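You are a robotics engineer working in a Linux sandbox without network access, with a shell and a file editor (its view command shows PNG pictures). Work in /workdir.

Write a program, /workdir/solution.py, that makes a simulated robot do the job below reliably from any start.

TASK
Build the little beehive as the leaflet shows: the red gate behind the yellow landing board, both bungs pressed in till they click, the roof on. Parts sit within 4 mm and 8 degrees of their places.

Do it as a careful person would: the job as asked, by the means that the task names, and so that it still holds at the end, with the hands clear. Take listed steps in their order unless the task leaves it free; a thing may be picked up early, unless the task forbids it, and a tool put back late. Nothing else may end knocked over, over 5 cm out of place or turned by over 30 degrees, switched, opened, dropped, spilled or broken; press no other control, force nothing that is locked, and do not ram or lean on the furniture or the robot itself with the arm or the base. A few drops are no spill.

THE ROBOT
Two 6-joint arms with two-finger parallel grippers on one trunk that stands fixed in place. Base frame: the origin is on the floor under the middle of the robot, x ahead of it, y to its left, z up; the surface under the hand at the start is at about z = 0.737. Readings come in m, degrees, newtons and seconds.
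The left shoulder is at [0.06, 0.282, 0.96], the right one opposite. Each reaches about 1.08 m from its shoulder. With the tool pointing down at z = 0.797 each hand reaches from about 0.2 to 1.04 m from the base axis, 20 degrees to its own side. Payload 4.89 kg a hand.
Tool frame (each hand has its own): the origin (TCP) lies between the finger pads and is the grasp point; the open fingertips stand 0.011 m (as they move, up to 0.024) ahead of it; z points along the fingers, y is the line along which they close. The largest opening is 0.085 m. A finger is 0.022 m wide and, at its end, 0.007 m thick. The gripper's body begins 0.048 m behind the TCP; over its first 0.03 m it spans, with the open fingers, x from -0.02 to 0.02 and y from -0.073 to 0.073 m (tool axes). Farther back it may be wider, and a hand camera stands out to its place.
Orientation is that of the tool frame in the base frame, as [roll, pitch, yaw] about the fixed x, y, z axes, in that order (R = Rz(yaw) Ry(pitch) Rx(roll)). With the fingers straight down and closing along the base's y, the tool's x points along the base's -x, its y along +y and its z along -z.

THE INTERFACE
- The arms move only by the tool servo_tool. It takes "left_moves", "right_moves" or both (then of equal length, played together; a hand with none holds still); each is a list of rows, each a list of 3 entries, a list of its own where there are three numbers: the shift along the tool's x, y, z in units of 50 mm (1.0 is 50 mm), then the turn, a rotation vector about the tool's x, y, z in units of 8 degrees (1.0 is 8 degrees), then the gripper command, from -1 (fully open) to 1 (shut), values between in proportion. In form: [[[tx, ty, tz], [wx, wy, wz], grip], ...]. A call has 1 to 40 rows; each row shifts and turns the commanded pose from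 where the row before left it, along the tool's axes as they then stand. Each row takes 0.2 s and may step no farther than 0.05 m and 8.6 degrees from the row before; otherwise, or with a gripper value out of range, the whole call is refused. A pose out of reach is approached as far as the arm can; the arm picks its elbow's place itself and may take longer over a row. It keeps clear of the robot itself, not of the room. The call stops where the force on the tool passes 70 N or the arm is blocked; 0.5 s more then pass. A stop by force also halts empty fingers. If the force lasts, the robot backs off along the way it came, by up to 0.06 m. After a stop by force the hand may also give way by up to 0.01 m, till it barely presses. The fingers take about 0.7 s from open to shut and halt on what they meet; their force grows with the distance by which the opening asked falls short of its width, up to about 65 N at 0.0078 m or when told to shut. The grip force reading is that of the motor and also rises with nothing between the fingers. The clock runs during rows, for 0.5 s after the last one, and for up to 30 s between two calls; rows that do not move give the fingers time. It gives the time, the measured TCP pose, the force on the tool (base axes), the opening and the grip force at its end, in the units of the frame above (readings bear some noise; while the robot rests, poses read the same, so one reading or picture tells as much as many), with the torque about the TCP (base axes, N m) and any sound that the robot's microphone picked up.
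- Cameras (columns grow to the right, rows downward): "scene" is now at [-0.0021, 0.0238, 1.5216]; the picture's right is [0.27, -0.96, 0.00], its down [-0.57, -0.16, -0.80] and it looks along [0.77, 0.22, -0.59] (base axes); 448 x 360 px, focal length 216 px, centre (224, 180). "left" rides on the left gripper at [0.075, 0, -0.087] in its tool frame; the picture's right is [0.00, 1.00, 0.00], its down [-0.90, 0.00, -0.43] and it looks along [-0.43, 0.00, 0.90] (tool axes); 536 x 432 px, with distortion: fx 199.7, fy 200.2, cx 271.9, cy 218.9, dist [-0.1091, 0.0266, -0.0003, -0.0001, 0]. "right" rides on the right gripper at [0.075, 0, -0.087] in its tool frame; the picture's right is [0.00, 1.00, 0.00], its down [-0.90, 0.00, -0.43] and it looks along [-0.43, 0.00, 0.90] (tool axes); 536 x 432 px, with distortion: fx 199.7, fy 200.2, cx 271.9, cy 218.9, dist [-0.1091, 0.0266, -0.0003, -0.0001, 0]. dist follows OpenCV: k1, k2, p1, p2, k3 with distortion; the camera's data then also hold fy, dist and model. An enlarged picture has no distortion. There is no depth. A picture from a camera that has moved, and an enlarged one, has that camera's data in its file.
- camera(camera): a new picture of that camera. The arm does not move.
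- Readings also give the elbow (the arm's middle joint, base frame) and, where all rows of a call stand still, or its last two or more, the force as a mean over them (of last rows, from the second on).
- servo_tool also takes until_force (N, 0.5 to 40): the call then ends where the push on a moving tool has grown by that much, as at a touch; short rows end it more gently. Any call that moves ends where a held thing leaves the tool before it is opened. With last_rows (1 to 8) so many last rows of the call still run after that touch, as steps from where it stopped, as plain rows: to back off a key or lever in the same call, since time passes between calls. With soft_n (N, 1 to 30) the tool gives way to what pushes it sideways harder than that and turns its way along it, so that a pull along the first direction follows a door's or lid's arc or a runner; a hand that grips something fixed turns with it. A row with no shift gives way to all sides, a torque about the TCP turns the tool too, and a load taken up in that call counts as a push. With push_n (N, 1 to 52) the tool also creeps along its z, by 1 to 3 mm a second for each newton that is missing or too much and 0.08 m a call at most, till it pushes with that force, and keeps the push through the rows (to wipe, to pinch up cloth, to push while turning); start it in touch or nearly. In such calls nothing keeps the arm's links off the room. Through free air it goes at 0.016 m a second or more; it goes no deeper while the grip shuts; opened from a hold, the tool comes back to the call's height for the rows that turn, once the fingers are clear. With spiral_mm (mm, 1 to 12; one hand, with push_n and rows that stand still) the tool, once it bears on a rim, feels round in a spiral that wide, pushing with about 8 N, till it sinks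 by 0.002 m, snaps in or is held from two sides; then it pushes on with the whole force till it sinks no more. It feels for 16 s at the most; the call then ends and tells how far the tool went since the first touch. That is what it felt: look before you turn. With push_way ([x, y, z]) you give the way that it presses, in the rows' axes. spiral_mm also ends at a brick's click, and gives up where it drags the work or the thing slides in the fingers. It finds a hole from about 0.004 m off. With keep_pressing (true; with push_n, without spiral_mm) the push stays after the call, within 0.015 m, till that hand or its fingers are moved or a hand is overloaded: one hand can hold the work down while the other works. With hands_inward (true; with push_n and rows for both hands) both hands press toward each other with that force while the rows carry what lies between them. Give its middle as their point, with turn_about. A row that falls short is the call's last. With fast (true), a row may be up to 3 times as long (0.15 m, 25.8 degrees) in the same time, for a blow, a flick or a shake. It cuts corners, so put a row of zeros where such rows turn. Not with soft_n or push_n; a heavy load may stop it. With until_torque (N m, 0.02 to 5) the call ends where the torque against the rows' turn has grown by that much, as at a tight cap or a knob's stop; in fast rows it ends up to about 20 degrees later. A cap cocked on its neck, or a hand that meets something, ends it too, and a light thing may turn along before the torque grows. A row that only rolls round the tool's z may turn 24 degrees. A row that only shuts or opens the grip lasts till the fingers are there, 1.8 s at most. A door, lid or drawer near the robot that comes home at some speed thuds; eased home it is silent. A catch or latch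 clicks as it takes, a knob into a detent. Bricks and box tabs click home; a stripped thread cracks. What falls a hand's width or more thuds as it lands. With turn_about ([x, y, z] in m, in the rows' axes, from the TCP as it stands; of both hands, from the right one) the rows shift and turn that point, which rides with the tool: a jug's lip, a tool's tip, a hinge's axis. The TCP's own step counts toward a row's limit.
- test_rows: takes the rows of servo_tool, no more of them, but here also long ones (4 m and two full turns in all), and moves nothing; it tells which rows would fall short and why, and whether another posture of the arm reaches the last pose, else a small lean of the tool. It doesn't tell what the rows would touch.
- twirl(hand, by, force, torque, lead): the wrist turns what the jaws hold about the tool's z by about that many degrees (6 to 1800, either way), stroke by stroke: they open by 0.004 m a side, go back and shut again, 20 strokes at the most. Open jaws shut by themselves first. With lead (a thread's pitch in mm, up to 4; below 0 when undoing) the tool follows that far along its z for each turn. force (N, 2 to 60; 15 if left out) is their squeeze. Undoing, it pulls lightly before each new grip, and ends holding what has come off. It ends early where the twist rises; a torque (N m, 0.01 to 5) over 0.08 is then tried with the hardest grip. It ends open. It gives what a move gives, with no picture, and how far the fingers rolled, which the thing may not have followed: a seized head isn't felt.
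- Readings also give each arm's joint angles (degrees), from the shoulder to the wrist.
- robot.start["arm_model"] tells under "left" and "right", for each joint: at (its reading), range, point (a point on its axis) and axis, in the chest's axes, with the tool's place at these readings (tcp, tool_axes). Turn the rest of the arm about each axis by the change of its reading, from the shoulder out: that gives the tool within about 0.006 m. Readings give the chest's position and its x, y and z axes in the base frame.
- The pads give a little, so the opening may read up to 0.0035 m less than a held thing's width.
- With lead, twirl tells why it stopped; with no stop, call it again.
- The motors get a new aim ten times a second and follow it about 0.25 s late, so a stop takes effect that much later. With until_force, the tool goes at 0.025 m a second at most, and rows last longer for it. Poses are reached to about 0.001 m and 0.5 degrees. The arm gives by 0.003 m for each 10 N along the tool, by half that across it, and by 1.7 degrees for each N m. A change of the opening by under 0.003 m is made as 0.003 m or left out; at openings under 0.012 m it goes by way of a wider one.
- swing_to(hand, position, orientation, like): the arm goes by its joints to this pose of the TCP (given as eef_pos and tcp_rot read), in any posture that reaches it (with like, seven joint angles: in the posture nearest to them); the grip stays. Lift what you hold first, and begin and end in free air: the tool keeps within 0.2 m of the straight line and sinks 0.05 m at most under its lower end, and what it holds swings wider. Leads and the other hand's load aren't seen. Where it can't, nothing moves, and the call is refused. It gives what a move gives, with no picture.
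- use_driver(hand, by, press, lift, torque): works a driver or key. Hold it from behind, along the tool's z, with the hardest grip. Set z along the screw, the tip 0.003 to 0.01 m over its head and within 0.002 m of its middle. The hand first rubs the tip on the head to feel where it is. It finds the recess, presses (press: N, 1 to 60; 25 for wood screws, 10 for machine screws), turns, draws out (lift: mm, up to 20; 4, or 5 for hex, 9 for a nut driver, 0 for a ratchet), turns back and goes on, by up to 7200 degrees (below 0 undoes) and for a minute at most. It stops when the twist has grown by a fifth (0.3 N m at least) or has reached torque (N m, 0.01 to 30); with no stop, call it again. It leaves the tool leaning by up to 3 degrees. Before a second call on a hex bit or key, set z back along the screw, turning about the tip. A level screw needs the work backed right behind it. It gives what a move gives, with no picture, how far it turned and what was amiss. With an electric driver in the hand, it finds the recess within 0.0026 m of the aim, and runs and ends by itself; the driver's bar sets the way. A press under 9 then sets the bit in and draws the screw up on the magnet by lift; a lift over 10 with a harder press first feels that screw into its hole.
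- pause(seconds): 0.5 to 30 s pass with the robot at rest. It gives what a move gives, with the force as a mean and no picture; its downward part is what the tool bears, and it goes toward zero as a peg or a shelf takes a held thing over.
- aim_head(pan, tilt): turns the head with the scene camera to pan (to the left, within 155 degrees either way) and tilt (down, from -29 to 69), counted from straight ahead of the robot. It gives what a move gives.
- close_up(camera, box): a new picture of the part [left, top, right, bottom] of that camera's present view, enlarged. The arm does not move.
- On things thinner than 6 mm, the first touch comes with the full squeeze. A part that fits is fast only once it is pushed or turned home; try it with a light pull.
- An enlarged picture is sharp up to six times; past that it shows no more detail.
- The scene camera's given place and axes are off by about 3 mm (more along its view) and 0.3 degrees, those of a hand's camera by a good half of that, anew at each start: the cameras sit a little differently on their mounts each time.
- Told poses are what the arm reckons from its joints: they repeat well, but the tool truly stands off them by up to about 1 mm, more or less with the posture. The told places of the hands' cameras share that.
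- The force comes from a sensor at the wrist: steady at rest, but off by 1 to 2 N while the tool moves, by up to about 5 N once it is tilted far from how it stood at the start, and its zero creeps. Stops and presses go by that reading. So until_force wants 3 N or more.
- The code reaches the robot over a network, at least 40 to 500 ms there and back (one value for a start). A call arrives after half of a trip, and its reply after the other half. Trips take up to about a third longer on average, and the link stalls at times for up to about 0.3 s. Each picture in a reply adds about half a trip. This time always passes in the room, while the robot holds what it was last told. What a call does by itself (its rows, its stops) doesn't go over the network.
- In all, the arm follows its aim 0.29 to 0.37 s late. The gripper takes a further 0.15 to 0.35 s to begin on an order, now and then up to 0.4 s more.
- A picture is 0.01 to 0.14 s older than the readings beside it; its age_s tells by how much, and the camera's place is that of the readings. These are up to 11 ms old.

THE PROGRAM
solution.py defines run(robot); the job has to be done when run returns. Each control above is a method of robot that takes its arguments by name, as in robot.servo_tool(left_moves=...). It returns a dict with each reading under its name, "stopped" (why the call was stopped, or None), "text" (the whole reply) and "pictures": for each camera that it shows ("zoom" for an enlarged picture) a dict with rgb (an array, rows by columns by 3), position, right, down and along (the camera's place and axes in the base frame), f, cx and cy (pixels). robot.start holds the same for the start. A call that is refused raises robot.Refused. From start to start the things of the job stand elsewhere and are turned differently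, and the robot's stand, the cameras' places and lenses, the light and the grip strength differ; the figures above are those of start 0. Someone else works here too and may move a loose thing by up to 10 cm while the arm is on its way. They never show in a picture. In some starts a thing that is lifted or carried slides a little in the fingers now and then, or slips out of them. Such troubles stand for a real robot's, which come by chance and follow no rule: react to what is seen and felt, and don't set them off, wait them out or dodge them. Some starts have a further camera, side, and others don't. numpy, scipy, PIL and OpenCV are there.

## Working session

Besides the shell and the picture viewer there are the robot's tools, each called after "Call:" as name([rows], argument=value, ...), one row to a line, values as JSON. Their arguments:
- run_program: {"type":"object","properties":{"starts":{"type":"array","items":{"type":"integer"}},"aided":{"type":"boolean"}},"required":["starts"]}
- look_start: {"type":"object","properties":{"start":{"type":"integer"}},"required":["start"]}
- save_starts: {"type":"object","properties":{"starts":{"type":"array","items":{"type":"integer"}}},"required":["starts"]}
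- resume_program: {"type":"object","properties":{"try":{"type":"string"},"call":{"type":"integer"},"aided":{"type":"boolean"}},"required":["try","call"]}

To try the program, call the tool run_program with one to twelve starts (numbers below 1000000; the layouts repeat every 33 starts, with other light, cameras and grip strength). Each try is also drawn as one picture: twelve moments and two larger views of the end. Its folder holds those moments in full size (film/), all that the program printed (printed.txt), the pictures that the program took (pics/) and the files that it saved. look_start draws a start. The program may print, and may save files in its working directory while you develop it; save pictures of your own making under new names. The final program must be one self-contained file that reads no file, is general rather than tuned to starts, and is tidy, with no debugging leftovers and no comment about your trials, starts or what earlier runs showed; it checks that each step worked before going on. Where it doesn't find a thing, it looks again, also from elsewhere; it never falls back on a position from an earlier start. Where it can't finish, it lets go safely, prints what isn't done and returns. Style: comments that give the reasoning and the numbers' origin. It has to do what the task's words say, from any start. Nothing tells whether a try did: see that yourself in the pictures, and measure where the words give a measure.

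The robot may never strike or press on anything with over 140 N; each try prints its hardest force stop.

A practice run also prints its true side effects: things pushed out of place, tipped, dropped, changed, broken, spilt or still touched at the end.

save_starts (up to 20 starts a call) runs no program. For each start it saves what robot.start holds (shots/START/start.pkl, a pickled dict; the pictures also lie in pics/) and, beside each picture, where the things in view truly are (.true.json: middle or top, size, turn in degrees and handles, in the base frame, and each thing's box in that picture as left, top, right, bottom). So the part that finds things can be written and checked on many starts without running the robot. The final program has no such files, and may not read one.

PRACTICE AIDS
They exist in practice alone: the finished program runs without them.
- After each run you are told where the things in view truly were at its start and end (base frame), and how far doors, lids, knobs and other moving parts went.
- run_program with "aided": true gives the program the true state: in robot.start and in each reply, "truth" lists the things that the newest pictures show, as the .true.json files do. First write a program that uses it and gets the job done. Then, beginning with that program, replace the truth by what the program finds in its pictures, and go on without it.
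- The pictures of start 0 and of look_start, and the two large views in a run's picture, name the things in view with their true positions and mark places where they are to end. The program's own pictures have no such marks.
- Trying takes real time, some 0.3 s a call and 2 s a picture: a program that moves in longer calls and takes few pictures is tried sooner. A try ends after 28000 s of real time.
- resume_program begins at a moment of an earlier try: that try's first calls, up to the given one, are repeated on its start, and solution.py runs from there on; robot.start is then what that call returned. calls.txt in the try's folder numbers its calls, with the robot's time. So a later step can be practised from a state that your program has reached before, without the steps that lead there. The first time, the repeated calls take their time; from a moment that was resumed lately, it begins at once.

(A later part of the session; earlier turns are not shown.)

```bash
cd /workdir && cat src/30_vision.py src/35_search.py
```

```text
# ----------------------------------------------------------------------------
# Seeing: the shapes' edges are laid over the pictures and fitted to them
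# ----------------------------------------------------------------------------

class Thing:
    """A rigid thing in the room, as far as it is known."""

    def __init__(self, name, shape, pose=None):
        self.name, self.shape, self.pose = name, shape, pose
        self.carrier = None  # the rack, hive or arm that it moves with

    @property
    def middle(self):
        return apply(self.pose, self.shape.middle)

    @property
    def corners(self):
        return apply(self.pose, self.shape.corners)


def ramp(x, zero, one):
    return np.clip((x - zero) / (one - zero), 0, 1)


def likeness(rgb, colour):
    """0 to 1: how well pixels suit a material.

    Log ratios of the channels do not change with brightness, and the ramps
    leave room for about 0.1 of colour cast.
    """
    level = np.log(rgb.astype(np.float32) + 6)
    r, b = level[..., 0] - level[..., 1], level[..., 2] - level[..., 1]
    if colour in ("wood", "cork"):
        return ramp(r, 0.0, 0.1) * ramp(r, 0.85, 0.65) * ramp(r - b, 0.15, 0.3)
    if colour == "cedar":
        return ramp(r, 0.1, 0.22) * ramp(r + b, 0.65, 0.45)
    if colour == "yellow":
        return ramp(r, -0.1, 0.0) * ramp(r + b, -0.35, -0.55)
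    if colour in ("red", "maroon"):
        return ramp(r, 0.35, 0.55) * ramp(r + 1.5 * b, 0.15, 0.35)
    if colour == "green":
        return ramp(r, -0.15, -0.35) * ramp(b, -0.15, -0.35)
    if colour == "pale":
        return ramp(r, 0.1, 0.0) * ramp(r, -0.65, -0.45) * ramp(b, -0.4, -0.22)
    if colour in ("white", "steel"):
        return ramp(np.hypot(r, b), 0.5, 0.3)
    return ramp(level[..., 1], 5.2, 4.8)


class View:
    """One picture without distortion, with its camera's pose (x right, y down, z along)."""

    def __init__(self, picture, pose, doubt, robot_parts=()):
        """Views that share the object `doubt` (the spread of their pose) are corrected together."""
        self.rgb = np.ascontiguousarray(picture["rgb"]).astype(np.float32)
        self.height, self.width = self.rgb.shape[:2]
        self.f = picture["f"]
        self.centre = np.array([picture["cx"], picture["cy"]]) - 0.5  # OpenCV counts from a pixel's middle
        self.pose, self.told, self.doubt, self.robot_parts = pose, pose, doubt, list(robot_parts)
        # The root evens out the contrast of edges in light and in shade.
        self.tones = cv2.GaussianBlur(np.sqrt(self.rgb + 4), (0, 0), 0.7)
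        self.maps = {}

    @property
    def eye(self):
        return self.pose[:3, 3]

    def colour_map(self, colour):
        if colour not in self.maps:
            self.maps[colour] = likeness(self.rgb, colour)
        return self.maps[colour]

    def project(self, points):
        """Pixels and depths of points."""
        local = (points - self.eye) @ self.pose[:3, :3]
        depth = np.maximum(local[..., 2], 1e-4)
        return local[..., :2] / depth[..., None] * self.f + self.centre, depth

    def on_level(self, pixels, z):
        """Where the pixels' rays meet a height."""
        flat = (np.asarray(pixels, float) - self.centre) / self.f
        rays = np.concatenate([flat, np.ones_like(flat[..., :1])], -1) @ self.pose[:3, :3].T
        return self.eye + rays * ((z - self.eye[2]) / np.minimum(rays[..., 2:], -1e-3))

    def inside(self, pixels, border):
        return ((pixels > border) & (pixels < np.array([self.width, self.height]) - 1 - border)).all(-1)


def sample(image, pixels):
    pixels = pixels.astype(np.float32)
    return cv2.remap(image, pixels[..., 0], pixels[..., 1], cv2.INTER_LINEAR, borderMode=cv2.BORDER_REPLICATE)


class Outline:
    """The samples of a thing's edges that one view should show."""

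    STEP = 0.5  # pixels between the probes across an edge

    def __init__(self, thing, view, others=()):
        shape, R = thing.shape, thing.pose[:3, :3]
        eye = apply(inverse(thing.pose), view.eye)
        to_eye = unit(eye - shape.points)
        face_a, face_b = dots(shape.normals_a, to_eye), dots(shape.normals_b, to_eye)
        border = (face_a > 0) != (face_b > 0)
        crease = np.minimum(face_a, face_b) > 0.12  # a face seen flatter than this merges with the border
        wanted = np.choose(shape.kinds, [border | crease, border, np.maximum(face_a, face_b) > 0.12, face_a > 0.3])
        index = np.flatnonzero(wanted)
        index = index[view.inside(view.project(apply(thing.pose, shape.points[index]))[0], 4)]
        outward = unit(shape.normals_a + shape.normals_b)
        lifted = shape.points + 0.3 * MM * (to_eye + outward * (shape.kinds != JOINT)[:, None])
        index = index[~shape.hides(eye, lifted[index])]
        for other in [*others, *view.robot_parts]:
            if other is not thing and other.pose is not None and len(index):
                back = inverse(other.pose)
                index = index[~other.shape.hides(apply(back, view.eye), apply(back @ thing.pose, lifted[index]))]
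        kinds, outward, tangents = shape.kinds[index], outward[index], shape.tangents[index]
        sideways = unit(np.cross(tangents, to_eye[index]))
        away = np.where((kinds == RIM)[:, None], shape.normals_b[index], outward)
        sideways *= np.where(dots(sideways, away) < 0, -1, 1)[:, None]
        # A rounded edge shows where the line of sight grazes the rounding.
        bevels = np.where(kinds == SHARP, shape.bevels[index], 0.0)[:, None]
        grazed = np.where(border[index, None], sideways, outward)
        points = shape.points[index] + bevels * (grazed - np.sqrt(2) * outward)

        self.thing, self.view, self.index = thing, view, index
        self.border = (border[index] & (kinds != JOINT)) | (kinds == RIM)
        self.colours, self.lengths = shape.colours[index], shape.lengths[index]
        self.weights = np.where(self.border, 1.0, np.where(bevels[:, 0] > 0, 0.1, 0.5))
        self.points = apply(thing.pose, points)
        self.pixels, depth = view.project(self.points)
        # The picture of an edge is the plane through the eye and the edge.
        plane = sideways @ R.T
        across = (plane @ view.pose[:3, :3])[:, :2]
        self.normals = unit(across)
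        self.scale = view.f / depth / np.maximum(np.linalg.norm(across, axis=1), 1e-6)  # pixels a metre
        self.plane = plane

    def __len__(self):
        return len(self.index)

    def rates(self, pivot):
        """Metres that each sample moves across its edge for a step about the pivot."""
        return np.c_[self.plane, np.cross(self.points - pivot, self.plane)]

    def probe(self, reach):
        """Edge strength (0 to 1) and raw slope at offsets across each edge, out to `reach` pixels."""
        count = int(reach / self.STEP) + 6
        offsets = np.arange(-count, count + 1) * self.STEP
        grid = self.pixels[:, None] + offsets[None, :, None] * self.normals[:, None]
        along = 1.5 * (self.normals[:, ::-1] * [1, -1])[:, None]
        left, middle, right = (sample(self.view.tones, grid + k * along) for k in (-1, 0, 1))
        slope = np.linalg.norm(np.gradient((left + middle + right) / 3, self.STEP, axis=1), axis=2)
        aslant = np.linalg.norm(right - left, axis=2) / 3  # large where an edge runs another way
        clean = np.maximum(slope - 1.5 * aslant, 0)
        strength = clean ** 2 / (clean ** 2 + 0.3 ** 2)  # grain gives slopes of about 0.1
        within = sample(self.view.rgb, grid - 2.0 * self.normals[:, None])
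        for colour in np.unique(self.colours[self.border]):
            rows = self.border & (self.colours == colour)
            strength[rows] *= 0.15 + 0.85 * likeness(within[rows], COLOURS[colour])
        return offsets, strength * self.view.inside(grid, 1), slope

    def match(self, tolerance):
        """For each sample: metres to the likeliest edge near it, and the trust in that (0 to 1)."""
        width = np.maximum(tolerance * self.scale, 0.7)[:, None]
        offsets, strength, slope = self.probe(min(3 * width.max(), 40))
        before, here, after = slope[:, :-2], slope[:, 1:-1], slope[:, 2:]
        peak = (here > before) & (here >= after)
        # Sharpening leaves a faint echo on both sides of a strong edge.
        peak &= here > 0.4 * ndimage.maximum_filter1d(slope, 13, axis=1)[:, 1:-1]
        place = offsets[1:-1] + self.STEP * 0.5 * (before - after) / np.minimum(before - 2 * here + after, -1e-6)
        trust = np.where(peak, strength[:, 1:-1] * np.exp(-0.5 * np.minimum((place / width) ** 2, 50)), 0)
        rows, best = np.arange(len(self)), trust.argmax(1)
        trust = trust[rows, best]
        return np.where(trust > 0, place[rows, best], 0) / self.scale, trust


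def outlines(things, views, others):
    found = (Outline(thing, view, [*things, *(o for o in others if o not in things)])
             for thing in things for view in views)
    return [outline for outline in found if len(outline)]


def agreement(things, views, others, tolerance=0.7 * MM):
    """(share of the things' visible borders that the pictures bear out, length of these borders)."""
    seen = total = 0.0
    for outline in outlines(things, views, others):
        lengths = outline.lengths * outline.border
        seen += lengths @ ramp(outline.match(tolerance)[1], 0.1, 0.4)
        total += lengths.sum()
    return seen / max(total, 1e-9), total


def move_things(things, motion):
    for thing in things:
        thing.pose = motion @ thing.pose


def put(things, pose):
    """Move things as one body so that the first has this pose."""
    move_things(things, pose @ inverse(things[0].pose))


def align(things, views, others, doubt, rng):
    """Shift things as one body to where their edges suit the pictures best.

    This is a random search that narrows down, so that it is not caught by the
    nearest of several parallel edges as a plain fit would be.
    """
    found = outlines(things, views, others)
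    if not found:
        return
    pivot = things[0].middle
    rates = np.vstack([o.rates(pivot) for o in found]) * doubt
    weights = np.concatenate([o.weights for o in found])
    reach = 2.5 * np.percentile(np.linalg.norm(rates, axis=1), 90) + MM
    cells = np.linspace(-reach, reach, 161)
    cell = cells[1] - cells[0]
    table = []
    for o in found:
        offsets, strength, _ = o.probe(min(reach * o.scale.max(), 120))
        strength = ndimage.maximum_filter1d(strength, 1 + int(cell * np.median(o.scale) / o.STEP), axis=1)
        columns = np.rint((cells * o.scale[:, None] - offsets[0]) / o.STEP).astype(int)
        table.append(np.take_along_axis(strength, np.clip(columns, 0, len(offsets) - 1), axis=1))
    table = np.vstack(table)
    rows = rng.permutation(len(table))[:500]
    table, rates, weights = table[rows], rates[rows] / cell, weights[rows] / weights[rows].sum()
    steps = np.vstack([np.zeros(6), rng.normal(size=(1500, 6))])
    for width in (0.3, 0.2, 0.13, 0.08, 0.05, 0.03):
        blur = max(width * 32, 0.4 * MM / cell)  # 32 cells are one standard deviation
        kernel = -0.5 * (np.arange(-int(3 * blur), int(3 * blur) + 1) / blur) ** 2
        soft = np.exp(ndimage.grey_dilation(np.log(table + 1e-3), structure=kernel[None]))
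        soft[:, [0, -1]] = 0
        columns = np.clip(np.rint(steps @ rates.T + 80).astype(int), 0, 160)
        scores = soft[np.arange(len(soft)), columns] @ weights - 0.003 * (steps ** 2).sum(1)
        best = steps[np.argsort(-scores)[:40]]
        steps = np.vstack([best, np.repeat(best, 20, 0) + width * rng.normal(size=(800, 6))])
    move_things(things, nudge(best[0] * doubt, pivot))


def align_view(view, things, others, millimetres, rng):
    """Shift a view, rather than the things, to where they suit it best."""
    before = things[0].pose
    align(things, [view], others, spread(millimetres, millimetres, 0.01, 0.01), rng)
    move_things([*things, view], before @ inverse(things[0].pose))


def refine(bodies, views, others, tolerances=(1.5, 1.0, 0.6, 0.4, 0.3), expected=None, fixed_views=False):
    """Least-squares fit of bodies, each (things, spread), and of the views' own poses.

    The spreads hold each body near its `expected` pose (by default the present
    one). Tolerances are in millimetres. Returns the covariance of the bodies' steps.
    """
    rigs = list({id(v.doubt): [w for w in views if w.doubt is v.doubt] for v in views}.values())
    groups = [things for things, _ in bodies] + rigs
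    doubts = np.concatenate([doubt for _, doubt in bodies] + [rig[0].doubt * (1e-3 if fixed_views else 1) for rig in rigs])
    priors = list(expected or [things[0].pose for things, _ in bodies])
    priors += [rig[0].pose if fixed_views else rig[0].told for rig in rigs]
    everything = list(dict.fromkeys([*others, *(t for things, _ in bodies for t in things)]))
    for tolerance in tolerances:
        pivots = [things[0].middle for things, _ in bodies] + [rig[0].eye.copy() for rig in rigs]
        normal = np.diag(doubts ** -2.0)
        pull = np.concatenate([step_between(g[0].pose, prior, pivot)
                               for g, prior, pivot in zip(groups, priors, pivots)]) / doubts ** 2
        for (i, (things, _)), (j, rig) in itertools.product(enumerate(bodies), enumerate(rigs, len(bodies))):
            slots = np.r_[6 * i:6 * i + 6, 6 * j:6 * j + 6]
            for o in outlines(things, rig, everything):
                miss, trust = o.match(tolerance * MM)
                # An edge is found to about 0.4 pixels, and the shapes are right to about 0.2 mm.
                weights = trust * o.weights / ((0.4 / o.scale) ** 2 + (0.2 * MM) ** 2)
                rates = np.c_[o.rates(pivots[i]), -o.rates(pivots[j])]
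                normal[np.ix_(slots, slots)] += rates.T @ (rates * weights[:, None])
                pull[slots] += rates.T @ (weights * miss)
        steps = np.linalg.solve(normal, pull).reshape(-1, 6)
        for group, step, pivot in zip(groups, steps, pivots):
            move_things(group, nudge(step, pivot))
    return np.linalg.inv(normal)[:6 * len(bodies), :6 * len(bodies)]


# ----------------------------------------------------------------------------
# Searching: things are found anywhere on the table by their colours and edges
# ----------------------------------------------------------------------------

class Table:
    CELL = 5 * MM

    def __init__(self, view, height):
        """The top is made up of the large patches of the colour that is commonest in front of the robot."""
        self.height = height
        x, y = np.meshgrid(np.arange(0.2, 1.5, self.CELL), np.arange(-0.9, 1.1, self.CELL))
        pixels = view.project(np.stack([x, y, np.full_like(x, height)], -1))[0]
        level = np.log(sample(cv2.GaussianBlur(view.rgb, (0, 0), 1), pixels) + 6)
        tint = level[..., [0, 2]] - level[..., [1]]
        ahead = tint[(np.abs(x - 0.75) < 0.25) & (np.abs(y - 0.1) < 0.5)]
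        likes = np.linalg.norm(ahead[::37, None] - ahead[::11], axis=2) < 0.05
        same = (np.linalg.norm(tint - ahead[::37][likes.sum(1).argmax()], axis=2) < 0.17) & view.inside(pixels, 0)
        labels = ndimage.label(ndimage.binary_opening(same, iterations=4))[0]
        areas = np.bincount(labels.ravel(), labels.ravel() > 0)
        top = areas[labels] >= 0.1 * areas.max()
        middle, size, yaw = cv2.minAreaRect(np.float32(np.c_[x[top], y[top]] / MM))
        self.thing = Thing("table", Shape([box(both(size[0] / 2), both(size[1] / 2), (-30, 0), "dark")],
                                          [block(both(size[0] / 2 + 5), both(size[1] / 2 + 5), (-90, 0))]),
                           shift(z=height) @ place(*middle, 0, yaw))

    def margins(self, points):
        """How far points lie inside the top's edges."""
        return (self.thing.shape.high - np.abs(apply(inverse(self.thing.pose), points)))[..., :2].min(-1)

    def scatter(self, count, rng):
        return apply(self.thing.pose, rng.uniform(-1, 1, (count, 3)) * self.thing.shape.high)


class Evidence:
    """Maps of one view for the search: where each colour is, and where edges run in each direction."""

    WAYS = 12
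    UNKNOWN = 0.35  # the worth of a pixel that something else explains, or that is out of view

    def __init__(self, view, others):
        self.view, self.maps = view, {}
        self.taken = np.zeros(view.rgb.shape[:2], bool)
        for thing in others:
            for colour in {solid.colour for solid in thing.shape.solids}:
                suits = True if thing.name == "leaflet" else view.colour_map(colour) > 0.3
                self.taken |= self._cover(thing, colour) & suits
        for part in view.robot_parts:
            self.taken |= self._cover(part, part.shape.solids[0].colour)

    def _cover(self, thing, colour):
        mask = np.zeros(self.taken.shape, np.uint8)
        for solid in thing.shape.solids:
            pixels, depth = self.view.project(apply(thing.pose, solid.corners))
            if solid.colour == colour and depth.min() > 5 * MM:
                cv2.fillConvexPoly(mask, cv2.convexHull(np.rint(pixels).astype(np.int32)), 1)
        return cv2.dilate(mask, np.ones((3, 3))) > 0

    def edges(self):
        dy, dx = np.gradient(self.view.tones, axis=(0, 1))
        xx, xy, yy = (cv2.GaussianBlur(dots(a, b), (0, 0), 0.7) for a, b in ((dx, dx), (dx, dy), (dy, dy)))
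        maps = []
        for angle in np.arange(self.WAYS) * np.pi / self.WAYS:
            c, s = np.float32([np.cos(angle), np.sin(angle)])
            lengthwise = c * c * xx + 2 * c * s * xy + s * s * yy
            clean = np.maximum(xx + yy - 10 * lengthwise, 0)  # nothing is left of edges over 18 degrees off
            maps.append(clean / (clean + 0.35 ** 2))
        return maps

    def layers(self, blur):
        """(colour maps, edge maps, pixels in a cell), blurred by so many pixels and with a border."""
        cell = max(1, int(blur / 1.5))
        size = (self.view.width // cell, self.view.height // cell)
        reach = np.ones((1 + 2 * int(0.8 * blur),) * 2)

        def soften(image, width, border):
            small = cv2.resize(image[:size[1] * cell, :size[0] * cell], size, interpolation=cv2.INTER_AREA)
            return np.pad(cv2.GaussianBlur(small, (0, 0), width / cell), 1, constant_values=border)

        if blur not in self.maps:
            self.maps[blur] = (
                np.array([soften(np.where(self.taken, self.UNKNOWN, self.view.colour_map(colour)), 0.7 * blur, self.UNKNOWN)
                          for colour in COLOURS]),
                np.array([soften(cv2.dilate(edges, reach), 0.6 * blur, self.UNKNOWN) for edges in self.edges]), cell)
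        return self.maps[blur]


class Looks:
    """What things that stand together show from each direction: points on their faces and on their edges."""

    COUNT = 64
    _turns = np.arange(300) * np.pi * (3 - np.sqrt(5))  # the golden angle spreads directions evenly
    _heights = np.linspace(-0.997, 0.997, 300)
    DIRECTIONS = np.c_[np.sqrt(1 - _heights ** 2) * np.cos(_turns), np.sqrt(1 - _heights ** 2) * np.sin(_turns), _heights]

    def __init__(self, things, rng):
        back = inverse(things[0].pose)
        self.things = [Thing(t.name, t.shape, back @ t.pose) for t in things]
        corners = np.vstack([t.corners for t in self.things])
        self.corners = corners[ConvexHull(corners).vertices]
        self.middle = (corners.min(0) + corners.max(0)) / 2
        self.radius = np.linalg.norm(corners - self.middle, axis=1).max()
        self.rng = rng
        # Per direction and sample: a face point, its colour, an edge point, and a point 1 mm along that edge.
        self.samples = np.full((len(self.DIRECTIONS), self.COUNT, 10), np.nan, np.float32)

    def _learn(self, direction):
        eye = self.middle + 0.8 * self.DIRECTIONS[direction]
        view = View({"rgb": np.zeros((32, 32, 3)), "f": 10, "cx": 16, "cy": 16},
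                    pose_of(frame_along(self.middle - eye), eye), None)
        faces, colours = face_points(self.things, eye, (), self.rng)
        found = outlines(self.things, [view], ())
        points = np.vstack([o.points for o in found])
        ahead = points + MM * np.vstack([o.thing.shape.tangents[o.index] @ o.thing.pose[:3, :3].T for o in found])
        shares = np.cumsum(np.concatenate([o.weights * np.sqrt(o.lengths) for o in found]))
        picks = np.searchsorted(shares, (np.arange(self.COUNT) + 0.5) / self.COUNT * shares[-1])
        self.samples[direction] = np.c_[np.resize(np.c_[faces, colours], (self.COUNT, 4)), points[picks], ahead[picks]]

    def scores(self, turns, middles, evidence, tolerance):
        """0 to 1 for each guess: how well one view suits it."""
        view = evidence.view
        to_eye = np.einsum("ni,nij->nj", view.eye - middles, turns)
        directions = (to_eye @ self.DIRECTIONS.T).argmax(1)
        for direction in np.unique(directions):
            if np.isnan(self.samples[direction, 0, 0]):
                self._learn(direction)
        blur = tolerance * view.f / np.median(np.linalg.norm(to_eye, axis=1))
        colours, edges, cell = evidence.layers(1.5 ** round(np.log(np.clip(blur, 1, 25)) / np.log(1.5)))
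        axes = np.float32(turns.transpose(0, 2, 1) @ view.pose[:3, :3])
        origins = np.float32((middles - turns @ self.middle - view.eye) @ view.pose[:3, :3])[:, None]

        def project(points):
            local = points @ axes + origins
            return local[..., :2] / np.maximum(local[..., 2:], 0.01) * np.float32(view.f)

        def read(maps, layer, pixels):
            column, row = (np.clip((pixels[..., i] + (view.centre[i] + 0.5)) / cell + 1, 0, maps.shape[2 - i] - 1).astype(int)
                           for i in (0, 1))
            return maps[layer.astype(int) % len(maps), row, column].mean(1)

        samples = self.samples[directions]
        on_edges = project(samples[..., 4:7])
        run = project(samples[..., 7:]) - on_edges
        ways = np.rint(np.arctan2(run[..., 1], run[..., 0]) * evidence.WAYS / np.pi)
        return read(colours, samples[..., 3], project(samples[..., :3])) * (0.1 + 0.9 * read(edges, ways, on_edges))


def face_points(things, eye, others, rng, rays=900):
    """Points that the eye sees of the things' faces, with the numbers of their colours."""
    corners = np.vstack([t.corners for t in things])
    middle = (corners.min(0) + corners.max(0)) / 2
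    axes = frame_along(middle - eye)
    local = (corners - eye) @ axes
    flat = local[:, :2] / np.maximum(local[:, 2:], 0.03)
    aims = eye + np.c_[rng.uniform(flat.min(0), flat.max(0), (rays, 2)), np.ones(rays)] @ axes.T
    entries = np.hstack([t.shape.entries(apply(inverse(t.pose), eye), apply(inverse(t.pose), aims)) for t in things])
    colours = np.array([COLOURS.index(solid.colour) for t in things for solid in t.shape.solids])[entries.argmin(1)]
    seen = np.isfinite(entries.min(1))
    points = eye + (aims - eye) * np.where(seen, entries.min(1), 1)[:, None]
    for other in others:
        if other not in things:
            back = inverse(other.pose)
            seen &= ~other.shape.hides(apply(back, eye), apply(back, points))
    return points[seen], colours[seen]


def colour_share(things, views, others):
    """The share of the things' visible faces that has their colour in the pictures."""
    suits = []
    for view in views:
        points, colours = face_points(things, view.eye, [*others, *view.robot_parts], np.random.default_rng(0))
        pixels = view.project(points)[0]
        for colour in np.unique(colours):
            column, row = np.rint(pixels[(colours == colour) & view.inside(pixels, 0)]).astype(int).T
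            suits += list(likeness(view.rgb[row, column], COLOURS[colour]))
    return np.mean(suits) if suits else 0.0


def guesses(things, views, others, table, rng, fallen):
    """The likeliest poses of things that stand on the table as one body, or lie on it any way up if fallen.

    Thousands of random guesses are scored; the best breed nearby ones, while
    the maps that they are scored on get sharper.
    """
    looks = Looks(things, rng)
    evidence = [Evidence(view, others) for view in views]
    rise = looks.middle[2] - looks.corners[:, 2].min()
    middles = table.scatter(200000, rng) + UP * (15 * MM if fallen else rise)
    wanted = {solid.colour for thing in things for solid in thing.shape.solids}
    promise = np.full(len(middles), 1e-9)
    for each in evidence:
        colour = np.max([each.view.colour_map(c) for c in wanted], axis=0) * ~each.taken
        pixels, depth = each.view.project(middles)
        seen = each.view.inside(pixels, 0)
        if seen.any():
            width = 1 + 2 * int(0.25 * looks.radius * each.view.f / np.median(depth[seen]))
            promise[seen] += cv2.blur(colour, (width, width))[tuple(pixels[seen, ::-1].astype(int).T)] ** 2
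    count = 8000
    middles = middles[rng.choice(len(middles), count, p=promise / promise.sum())]
    turns = Rotation.from_rotvec(rng.uniform(0, 2 * np.pi, (count, 1)) * UP).as_matrix()
    if fallen:
        turns = turns @ rng.choice(things[0].shape.rests, count)
        turns[::2] = Rotation.from_quat(rng.normal(size=(count // 2, 4))).as_matrix()  # it may lean on something
    tilting = np.array([fallen, fallen, 1.0])
    for tolerance in np.geomspace(min(0.12 * looks.radius, 12 * MM), 1.5 * MM, 8 if fallen else 6):
        middles[:, 2] = table.height - (turns[:, 2] @ (looks.corners - looks.middle).T).min(1)
        scores = sum(looks.scores(turns, middles, each, tolerance) for each in evidence) * (table.margins(middles) > 0)
        order = np.argsort(-scores)[:3000]
        turns, middles = turns[order], middles[order]
        # One guess is kept for each neighbourhood, so that a wrong favourite cannot crowd out the rest.
        marks = np.c_[middles, turns.reshape(-1, 9) * looks.radius / 2]
        kept, left = [], np.arange(len(marks))
        while len(left) and len(kept) < 100:
            kept.append(left[0])
            left = left[np.linalg.norm(marks[left] - marks[left[0]], axis=1) > max(2.5 * tolerance, 10 * MM)]
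        best = [pose_of(R, p - R @ looks.middle) for R, p in zip(turns[kept], middles[kept])]
        parents = np.repeat(kept, np.linspace(60, 15, len(kept)).astype(int))
        steps = rng.normal(size=(len(parents), 6)) * 1.3 * tolerance * (np.diff(parents, prepend=-1) == 0)[:, None]
        turns = Rotation.from_rotvec(steps[:, 3:] * tilting * 1.5 / looks.radius).as_matrix() @ turns[parents]
        middles = middles[parents] + steps[:, :3]
    return best


def best_of(things, poses, views, others, doubt, rng):
    """Fit things from each of some first guesses. Returns the best as (how well it suits, from 0 to 1, pose)."""
    results = []
    for pose in poses:
        put(things, pose)
        align(things, views, others, doubt, rng)
        refine([(things, doubt)], views, others, (2.0, 1.2, 0.8), fixed_views=True)
        share, length = agreement(things, views, others)
        in_sight = ramp(length, 0, 1.5 * things[0].shape.radius)
        results.append((share * in_sight * colour_share(things, views, others), things[0].pose))
    note('search', things[0].name, [round(float(r[0]), 2) for r in results])  #D
    return max(results, key=lambda result: result[0])


def search(things, views, others, table, rng, fallen=False):
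    """Where things are on the table, as (how well that suits the views, pose)."""
    doubt = spread(3, 2, 4, 4) if fallen else spread(3, 0.05, 0.02, 2)
    return best_of(things, guesses(things, views, others, table, rng, fallen)[:6], views, others, doubt, rng)


def search_in_hand(part, tool, views, others, rng):
    """The like for a part that has slid or swung between the pads of a tool."""
    looks = Looks([part], rng)
    slides = np.arange(-24, 25, 3) * MM
    poses = np.array([tool @ shift(x, 0, z) for x in slides for z in slides])[:, None] @ np.array(
        [turn("y", angle) @ inverse(tool) @ part.pose for angle in range(-60, 61, 3)])
    poses = poses.reshape(-1, 4, 4)
    scores = sum(looks.scores(poses[:, :3, :3], poses[:, :3] @ np.r_[looks.middle, 1], Evidence(view, others), 2.5 * MM)
                 for view in views)
    return best_of([part], poses[np.argsort(-scores)[[0, 3, 10, 30]]], views, others, spread(2, 2, 2, 2), rng)
```

```bash
cd /workdir && cat dev/mock.py dev/common.py dev/debug.py dev/ed.py dev/lay.py dev/show.py dev/build.py; ls runs shots; nproc
```

```text
exec(open('/workdir/dev/common.py').read())
import os,io,contextlib
class Fake:
    class Refused(Exception):pass
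    def __init__(s,st):
        s.start=pickle.load(open(f'/workdir/shots/{st}/start.pkl','rb'));s.r=dict(s.start,text='',stopped=None);s.w={'left':0,'right':0};s.rows=0
    def servo_tool(s,left_moves=None,right_moves=None,**k):
        a='left' if left_moves else 'right'
        T=pose_of(Rotation.from_euler('xyz',s.r[a+'_tcp_rot'],degrees=True).as_matrix(),s.r[a+'_eef_pos'])
        for t,w,g in left_moves or right_moves:
            assert np.linalg.norm(t)<=1 and np.linalg.norm(w)<=8.6/8,('row',t,w)
            T=T@pose_of(Rotation.from_rotvec(np.array(w)*8,degrees=True).as_matrix(),np.array(t)*.05);s.rows+=1
            if not LK[a=='right'].reaches(T,-0.009):s.bad+=1
        s.r=dict(s.r,**{a+'_eef_pos':T[:3,3],a+'_tcp_rot':Rotation.from_matrix(T[:3,:3]).as_euler('xyz',degrees=True),a+'_grip_width':max(s.w[a],(1-g)/2*.085)})
        if g<1:s.w[a]=0
        return s.r
    bad=0
def moved(*a):pass
OUT=[]
def note(*a):
    if a[0]=='route':OUT.append(''.join(s[0].upper() for s,_ in a[3])+f'{a[2]:.1f}'+(str(a[3]) if VERB else ''))
    if a[0]=='hive move':OUT[:]=[o for o in OUT if not o.startswith('mv')]+['mv(%d,%d,%d:%.1f b%d)'%a[1:6]]
    if a[0]=='SETBACK':OUT.append('!'+str(a[1])[-22:])
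VERB=os.environ.get('V')
Room.study=lambda *a:None
_c=Job.close_on
def close_on(self,part,grip):
    f=grip.arm.set_fingers
    def g(o):
        if o==0:self.body.robot.w[grip.arm.side]=grip.width
        f(o)
    grip.arm.set_fingers=g
    try:_c(self,part,grip)
    finally:del grip.arm.set_fingers
Job.close_on=close_on
def look_round(self):
    for a in self.body.arms:
        if not a.held:self.park(a)
Job.look_round=look_round;Job.survey=lambda s:None
ATTEMPTS=2
def setup(st):
    job=Job(Fake(st));room=job.room
    for arm in job.body.arms:arm.follow(line(arm.pose,arm.parking,.04))
    v=view_of(data(st)['over']);z=truth(st)['hive floor'][0]['foot_top_z'][0];room.table=Table(v,z);f=f'/workdir/tmp/lay{st}.pkl'
    if not os.path.exists(f):
        room.take_stock([v]);pickle.dump([(t.pose,t.carrier is None,t in room.unseen) for t in room.everything],open(f,'wb'))
    room.unseen=set()
    for t,(P,free,un) in zip(room.everything,pickle.load(open(f,'rb'))):
        t.pose=P
        if free:t.carrier=None
        if un:room.unseen.add(t);OUT.append('unseen '+t.name)
    job.get_ready=lambda:None
    return job
if __name__=='__main__':
  for arg in sys.argv[1:]:
    st,_,seed=arg.partition(':');t0=time.time();OUT.clear();job=setup(int(st));room=job.room
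    if seed:
        rng=np.random.default_rng(int(seed));f=room.floor;P=f.pose
        for _ in range(3000):
            f.pose=shift(rng.uniform(.72,.93),rng.uniform(.05,.3),P[2,3])@turn('z',rng.choice([-90,0,90,180])+rng.uniform(-25,25))
            if shape_gaps(f.shape,f.pose[None],blocks_of(room.known([f])))[0]>.015:break
        else:f.pose=P
        OUT.append(f'{f.pose[0,3]:.2f},{f.pose[1,3]:.2f},{heading(f.pose):.0f}')
    try:
        with contextlib.redirect_stdout(io.StringIO()):job.build()
    except Setback as e:OUT.append('FAIL')
    with contextlib.redirect_stdout(io.StringIO()):job.withdraw()
    print(arg,f'{time.time()-t0:.0f}s',job.body.robot.bad,*OUT,flush=True)
import sys,json,glob,time,pickle;sys.path.insert(0,'/workdir/dev')
from tools import *
for f in sorted(glob.glob('/workdir/src/*.py')):exec(compile(open(f).read(),f,'exec'))
LK=[Linkage([0.06,0.42,0.96]),Linkage([0.06,-0.42,0.96])]
def parts_of(arms,own=None):
    out=[]
    for i,(P,w) in enumerate(arms):
        out.append(Thing('hand',hand_shape(round(w/MM)),P))
        if i!=own: out+=[Thing("link", rod_shape(round(np.linalg.norm(b - a) / MM), round(r / MM)),pose_of(frame_along(b - a), a)) for a,b,r in LK[i].links(P)]
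    return out
def view_of(d,doubt=None,own=None): return View(d,d['pose'].copy(),spread(.1,.1,.01,.01) if doubt is None else doubt,parts_of(d['arms'],own))
def truth(s):
    T={}
    for t in json.load(open(f'/workdir/shots/{s}/pics/000_scene.true.json'))['things']:T.setdefault(t['name'],[]).append(t)
    return T
def data(s): return pickle.load(open(sorted(glob.glob(f'/workdir/runs/00[78]_start{s}/data.pkl'))[-1],'rb'))['views']
exec(open('/workdir/dev/debug.py').read());_LOG[0]=sys.stdout
def snap(*a):pass
@functools.lru_cache(None)
def shape_named(n):
    return {'hive floor':floor_shape,'wall rack':wall_rack_shape,'frame rack':frame_rack_shape,"gate's stand":stand_shape,'leaflet':leaflet_shape,'end wall':end_wall_shape,'plain long wall':lambda:long_wall_shape(False),'numbered long wall':lambda:long_wall_shape(True),'gate':gate_shape,'frame':frame_shape,'excluder':excluder_shape,'feeder':feeder_shape,'crown board':crown_shape,'bung':bung_shape,'roof':roof_shape,'fingertips':lambda:fingertips_shape(0.06)}[n]()
def load(run,n):
    D=pickle.load(open(glob.glob(f'/workdir/runs/{run}')[0]+f'/s{int(n):03d}.pkl','rb'));V=[]
    for d in D['views']:
        v=View(dict(d,rgb=cv2.imdecode(d['rgb'],1)),d['pose'],d['doubt'],parts_of(d['arms'],d['own']));v.told=d['told'];v.arms=d['arms'];v.own=d['own'];V.append(v)
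    T=[]
    for n,P,c,b in D['things']:
        t=Thing(n,shape_named(n),P);t.cname=c;t.before=b;T.append(t)
    return V,T
def wire(v,things,centre,r,size=550,gain=True):
    im=np.ascontiguousarray(v.rgb[:,:,::-1].astype(np.uint8))
    p=v.project(centre)[0].astype(int);x0,y0=max(p[0]-r,0),max(p[1]-r,0)
    c=np.zeros((2*r,2*r,3),np.uint8);q=im[y0:y0+2*r,x0:x0+2*r];c[:q.shape[0],:q.shape[1]]=q
    if gain:c=np.clip((c/255.)**0.7*280,0,255).astype(np.uint8)
    c=cv2.resize(c,(size,size),interpolation=cv2.INTER_CUBIC);k=size/(2*r)
    for t in things:
        for s in t.shape.solids:
            P=(v.project(apply(t.pose,s.corners))[0]-[x0,y0]+.5)*k-.5
            e=apply(inverse(t.pose),v.eye)
            for i,j,f,g in s.edges:
                if max(s.planes[f]@np.r_[e,1],s.planes[g]@np.r_[e,1])>0:
                    cv2.line(c,tuple((P[i]*16).astype(int).tolist()),tuple((P[j]*16).astype(int).tolist()),(255,255,0),1,cv2.LINE_AA,4)
    return c
exec(open('/workdir/dev/faces.py').read())
import time as _time, pickle as _pickle
np.set_printoptions(precision=2,suppress=True,linewidth=200)
_LOG=[None,0,0,_time.process_time(),0.0]
def note(*a):
    if _LOG[0] is None:_LOG[0]=open('log.txt','w')
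    print(f'[{_LOG[4]:.0f}|{_time.process_time()-_LOG[3]:.0f}]',*a,file=_LOG[0]);_LOG[0].flush()
def six(s): return '('+' '.join(f'{v*1000:.1f}' for v in s[:3])+' | '+' '.join(f'{v:.2f}' for v in np.degrees(s[3:]))+')'
def describe(G): return 'tcp '+' '.join(f'{v*1000:.0f}' for v in G[:3,3])+' z '+' '.join(f'{v:.1f}' for v in G[:3,2])+' x '+' '.join(f'{v:.0f}' for v in G[:3,0])
def moved(arm,poses,n,options,r):
    _LOG[4]=r['t']
    extra=[l for l in r['text'].split('\n') if l and not l.startswith(('t:','left_','right_','chest','head','stops so','left joints','right joints'))]
    err=six(step_between(poses[-1],arm.pose,arm.pose[:3,3])) if len(poses) else ''
    note('  mv',arm.side[0],n,{k:v for k,v in options.items() if k!='push_way'} or '',(arm.pose[:3,3]*1000).round(1),err,'F',arm.force,'w',round(arm.opening*1000,1),(r['stopped'] or '').replace('the force on the tool changed by as much as was asked','TOUCH')[:150],' / '.join(extra)[:300])
def _draw(view,things):
    im=np.ascontiguousarray(view.rgb[:,:,::-1].astype(np.uint8))
    for o in outlines(things,[view],()):
        m,tr=o.match(0.0007)
        for p,n,b,t in zip(o.pixels,o.normals,o.border,tr):
            if b:
                d=np.array([n[1],-n[0]])*1.5
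                cv2.line(im,tuple(((p-d)*16).astype(int).tolist()),tuple(((p+d)*16).astype(int).tolist()),(0,255,0) if t>0.25 else (255,0,255),1,cv2.LINE_AA,4)
    return im
def snap(name,views,things):
    _LOG[1]+=1
    D=dict(views=[dict(rgb=cv2.imencode('.png',v.rgb.astype(np.uint8))[1],f=v.f,cx=v.centre[0]+.5,cy=v.centre[1]+.5,pose=v.pose,told=v.told,doubt=v.doubt,arms=getattr(v,'arms',None),own=getattr(v,'own',None)) for v in views],
      things=[(t.name,t.pose,getattr(t.carrier,'name',getattr(t.carrier,'side',None)),getattr(t,'before',None)) for t in things])
    _pickle.dump(D,open(f's{_LOG[1]:03d}.pkl','wb'))
    note('snap',_LOG[1],name)
    return _LOG[1]
def studied(room,arms,part,base,views,shares,cov):
    P=part.pose;foot=apply(P,(0,0,part.shape.low[2]))
    J=np.zeros((6,len(cov)))
    def jac(piv):
        A=np.eye(6);r=foot-piv;A[:3,3:]=-np.array([[0,-r[2],r[1]],[r[2],0,-r[0]],[-r[1],r[0],0]]);return A
    J[:,:6]=jac(part.middle)
    if base:J[:,6:12]=-jac(base.middle)
    R=np.kron(np.eye(2),P[:3,:3].T);sd=np.sqrt(np.diag(R@J@cov@J.T@R.T))
    o=[]
    for a,v in zip(arms,views):
        if a.held is part:o+=['dhold',six(step_between(a.hold,inverse(v.pose@inverse(a.camera.mount))@P,np.zeros(3)))]
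    if not o:o=['dpart',six(step_between(part.before,P,part.middle))]
    if base:o+=['dbase',six(step_between(base.before,base.pose,base.middle))]
    snap(' '.join(['study',part.name,str(np.array(shares)),'sd',six(sd),*o,'view',six(step_between(views[0].told,views[0].pose,views[0].eye))]),views,room.known())
class Ed:
    def __init__(s,f): s.f='/workdir/src/'+f+'.py';s.s=open(s.f).read()
    def r(s,a,b,n=None):
        assert a in s.s,('missing',a)
        if n: assert s.s.count(a)==n,('count',s.s.count(a),a)
        s.s=s.s.replace(a,b);open(s.f,'w').write(s.s);return s
    def between(s,a,b,new):
        i=s.s.index(a);j=s.s.index(b,i+1) if b else len(s.s)
        s.s=s.s[:i]+new+s.s[j:];open(s.f,'w').write(s.s);return s
__name__='x';exec(open('/workdir/dev/mock.py').read())
ims=[]
for st in map(int,sys.argv[1:]):
    room=setup(st).room;v=view_of(data(st)['over'])
    c=v.project(np.array([0.78,0.12,0.76]))[0].astype(int)
    im=draw(globals(),v,room.known(),sc=2)[max(0,2*c[1]-210):2*c[1]+190,max(0,2*c[0]-240):2*c[0]+240].copy();cv2.putText(im,str(st),(3,20),0,0.7,(0,255,255),2);ims.append(im)
mont(ims,3,'/workdir/tmp/m.png')
exec(open('/workdir/dev/common.py').read())
# show.py run cols n n n
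ims=[]
for n in sys.argv[3:]:
    V,T=load(sys.argv[1],n.rstrip('r'))
    for v in V:
        im=_draw(v,[] if n.endswith('r') else T);cv2.putText(im,n,(3,14),0,0.5,(0,255,255));ims.append(im)
mont(ims,int(sys.argv[2]),'/workdir/tmp/m.png')
import sys,glob
# build.py [final] [extra files...] : src/*.py (+ debug helpers) -> solution.py
s=''.join(open(f).read() for f in sorted(glob.glob('/workdir/src/*.py')))
if sys.argv[1:2]==['final']: s=''.join(l for l in s.splitlines(True) if not l.rstrip().endswith('#D'))
else:
    for f in ['/workdir/dev/debug.py']+sys.argv[1:]: s+='\n\n'+open(f).read()
open('/workdir/solution.py','w').write(s)
compile(s,'solution.py','exec')
print(len(s.splitlines()),'lines')
runs:
002_start0
003_start14
003_start19
003_start2
003_start3
003_start6
003_start7
004_start16
005_start12
006_start16
007_start0
007_start3
008_start1
008_start10
008_start14
008_start15
008_start17
008_start19
008_start2
008_start5
008_start7
008_start9
009_start16
010_start0
011_start16
012_start16

shots:
0
1
10
11
12
13
14
15
16
17
18
19
2
3
4
5
6
7
8
9
2
```

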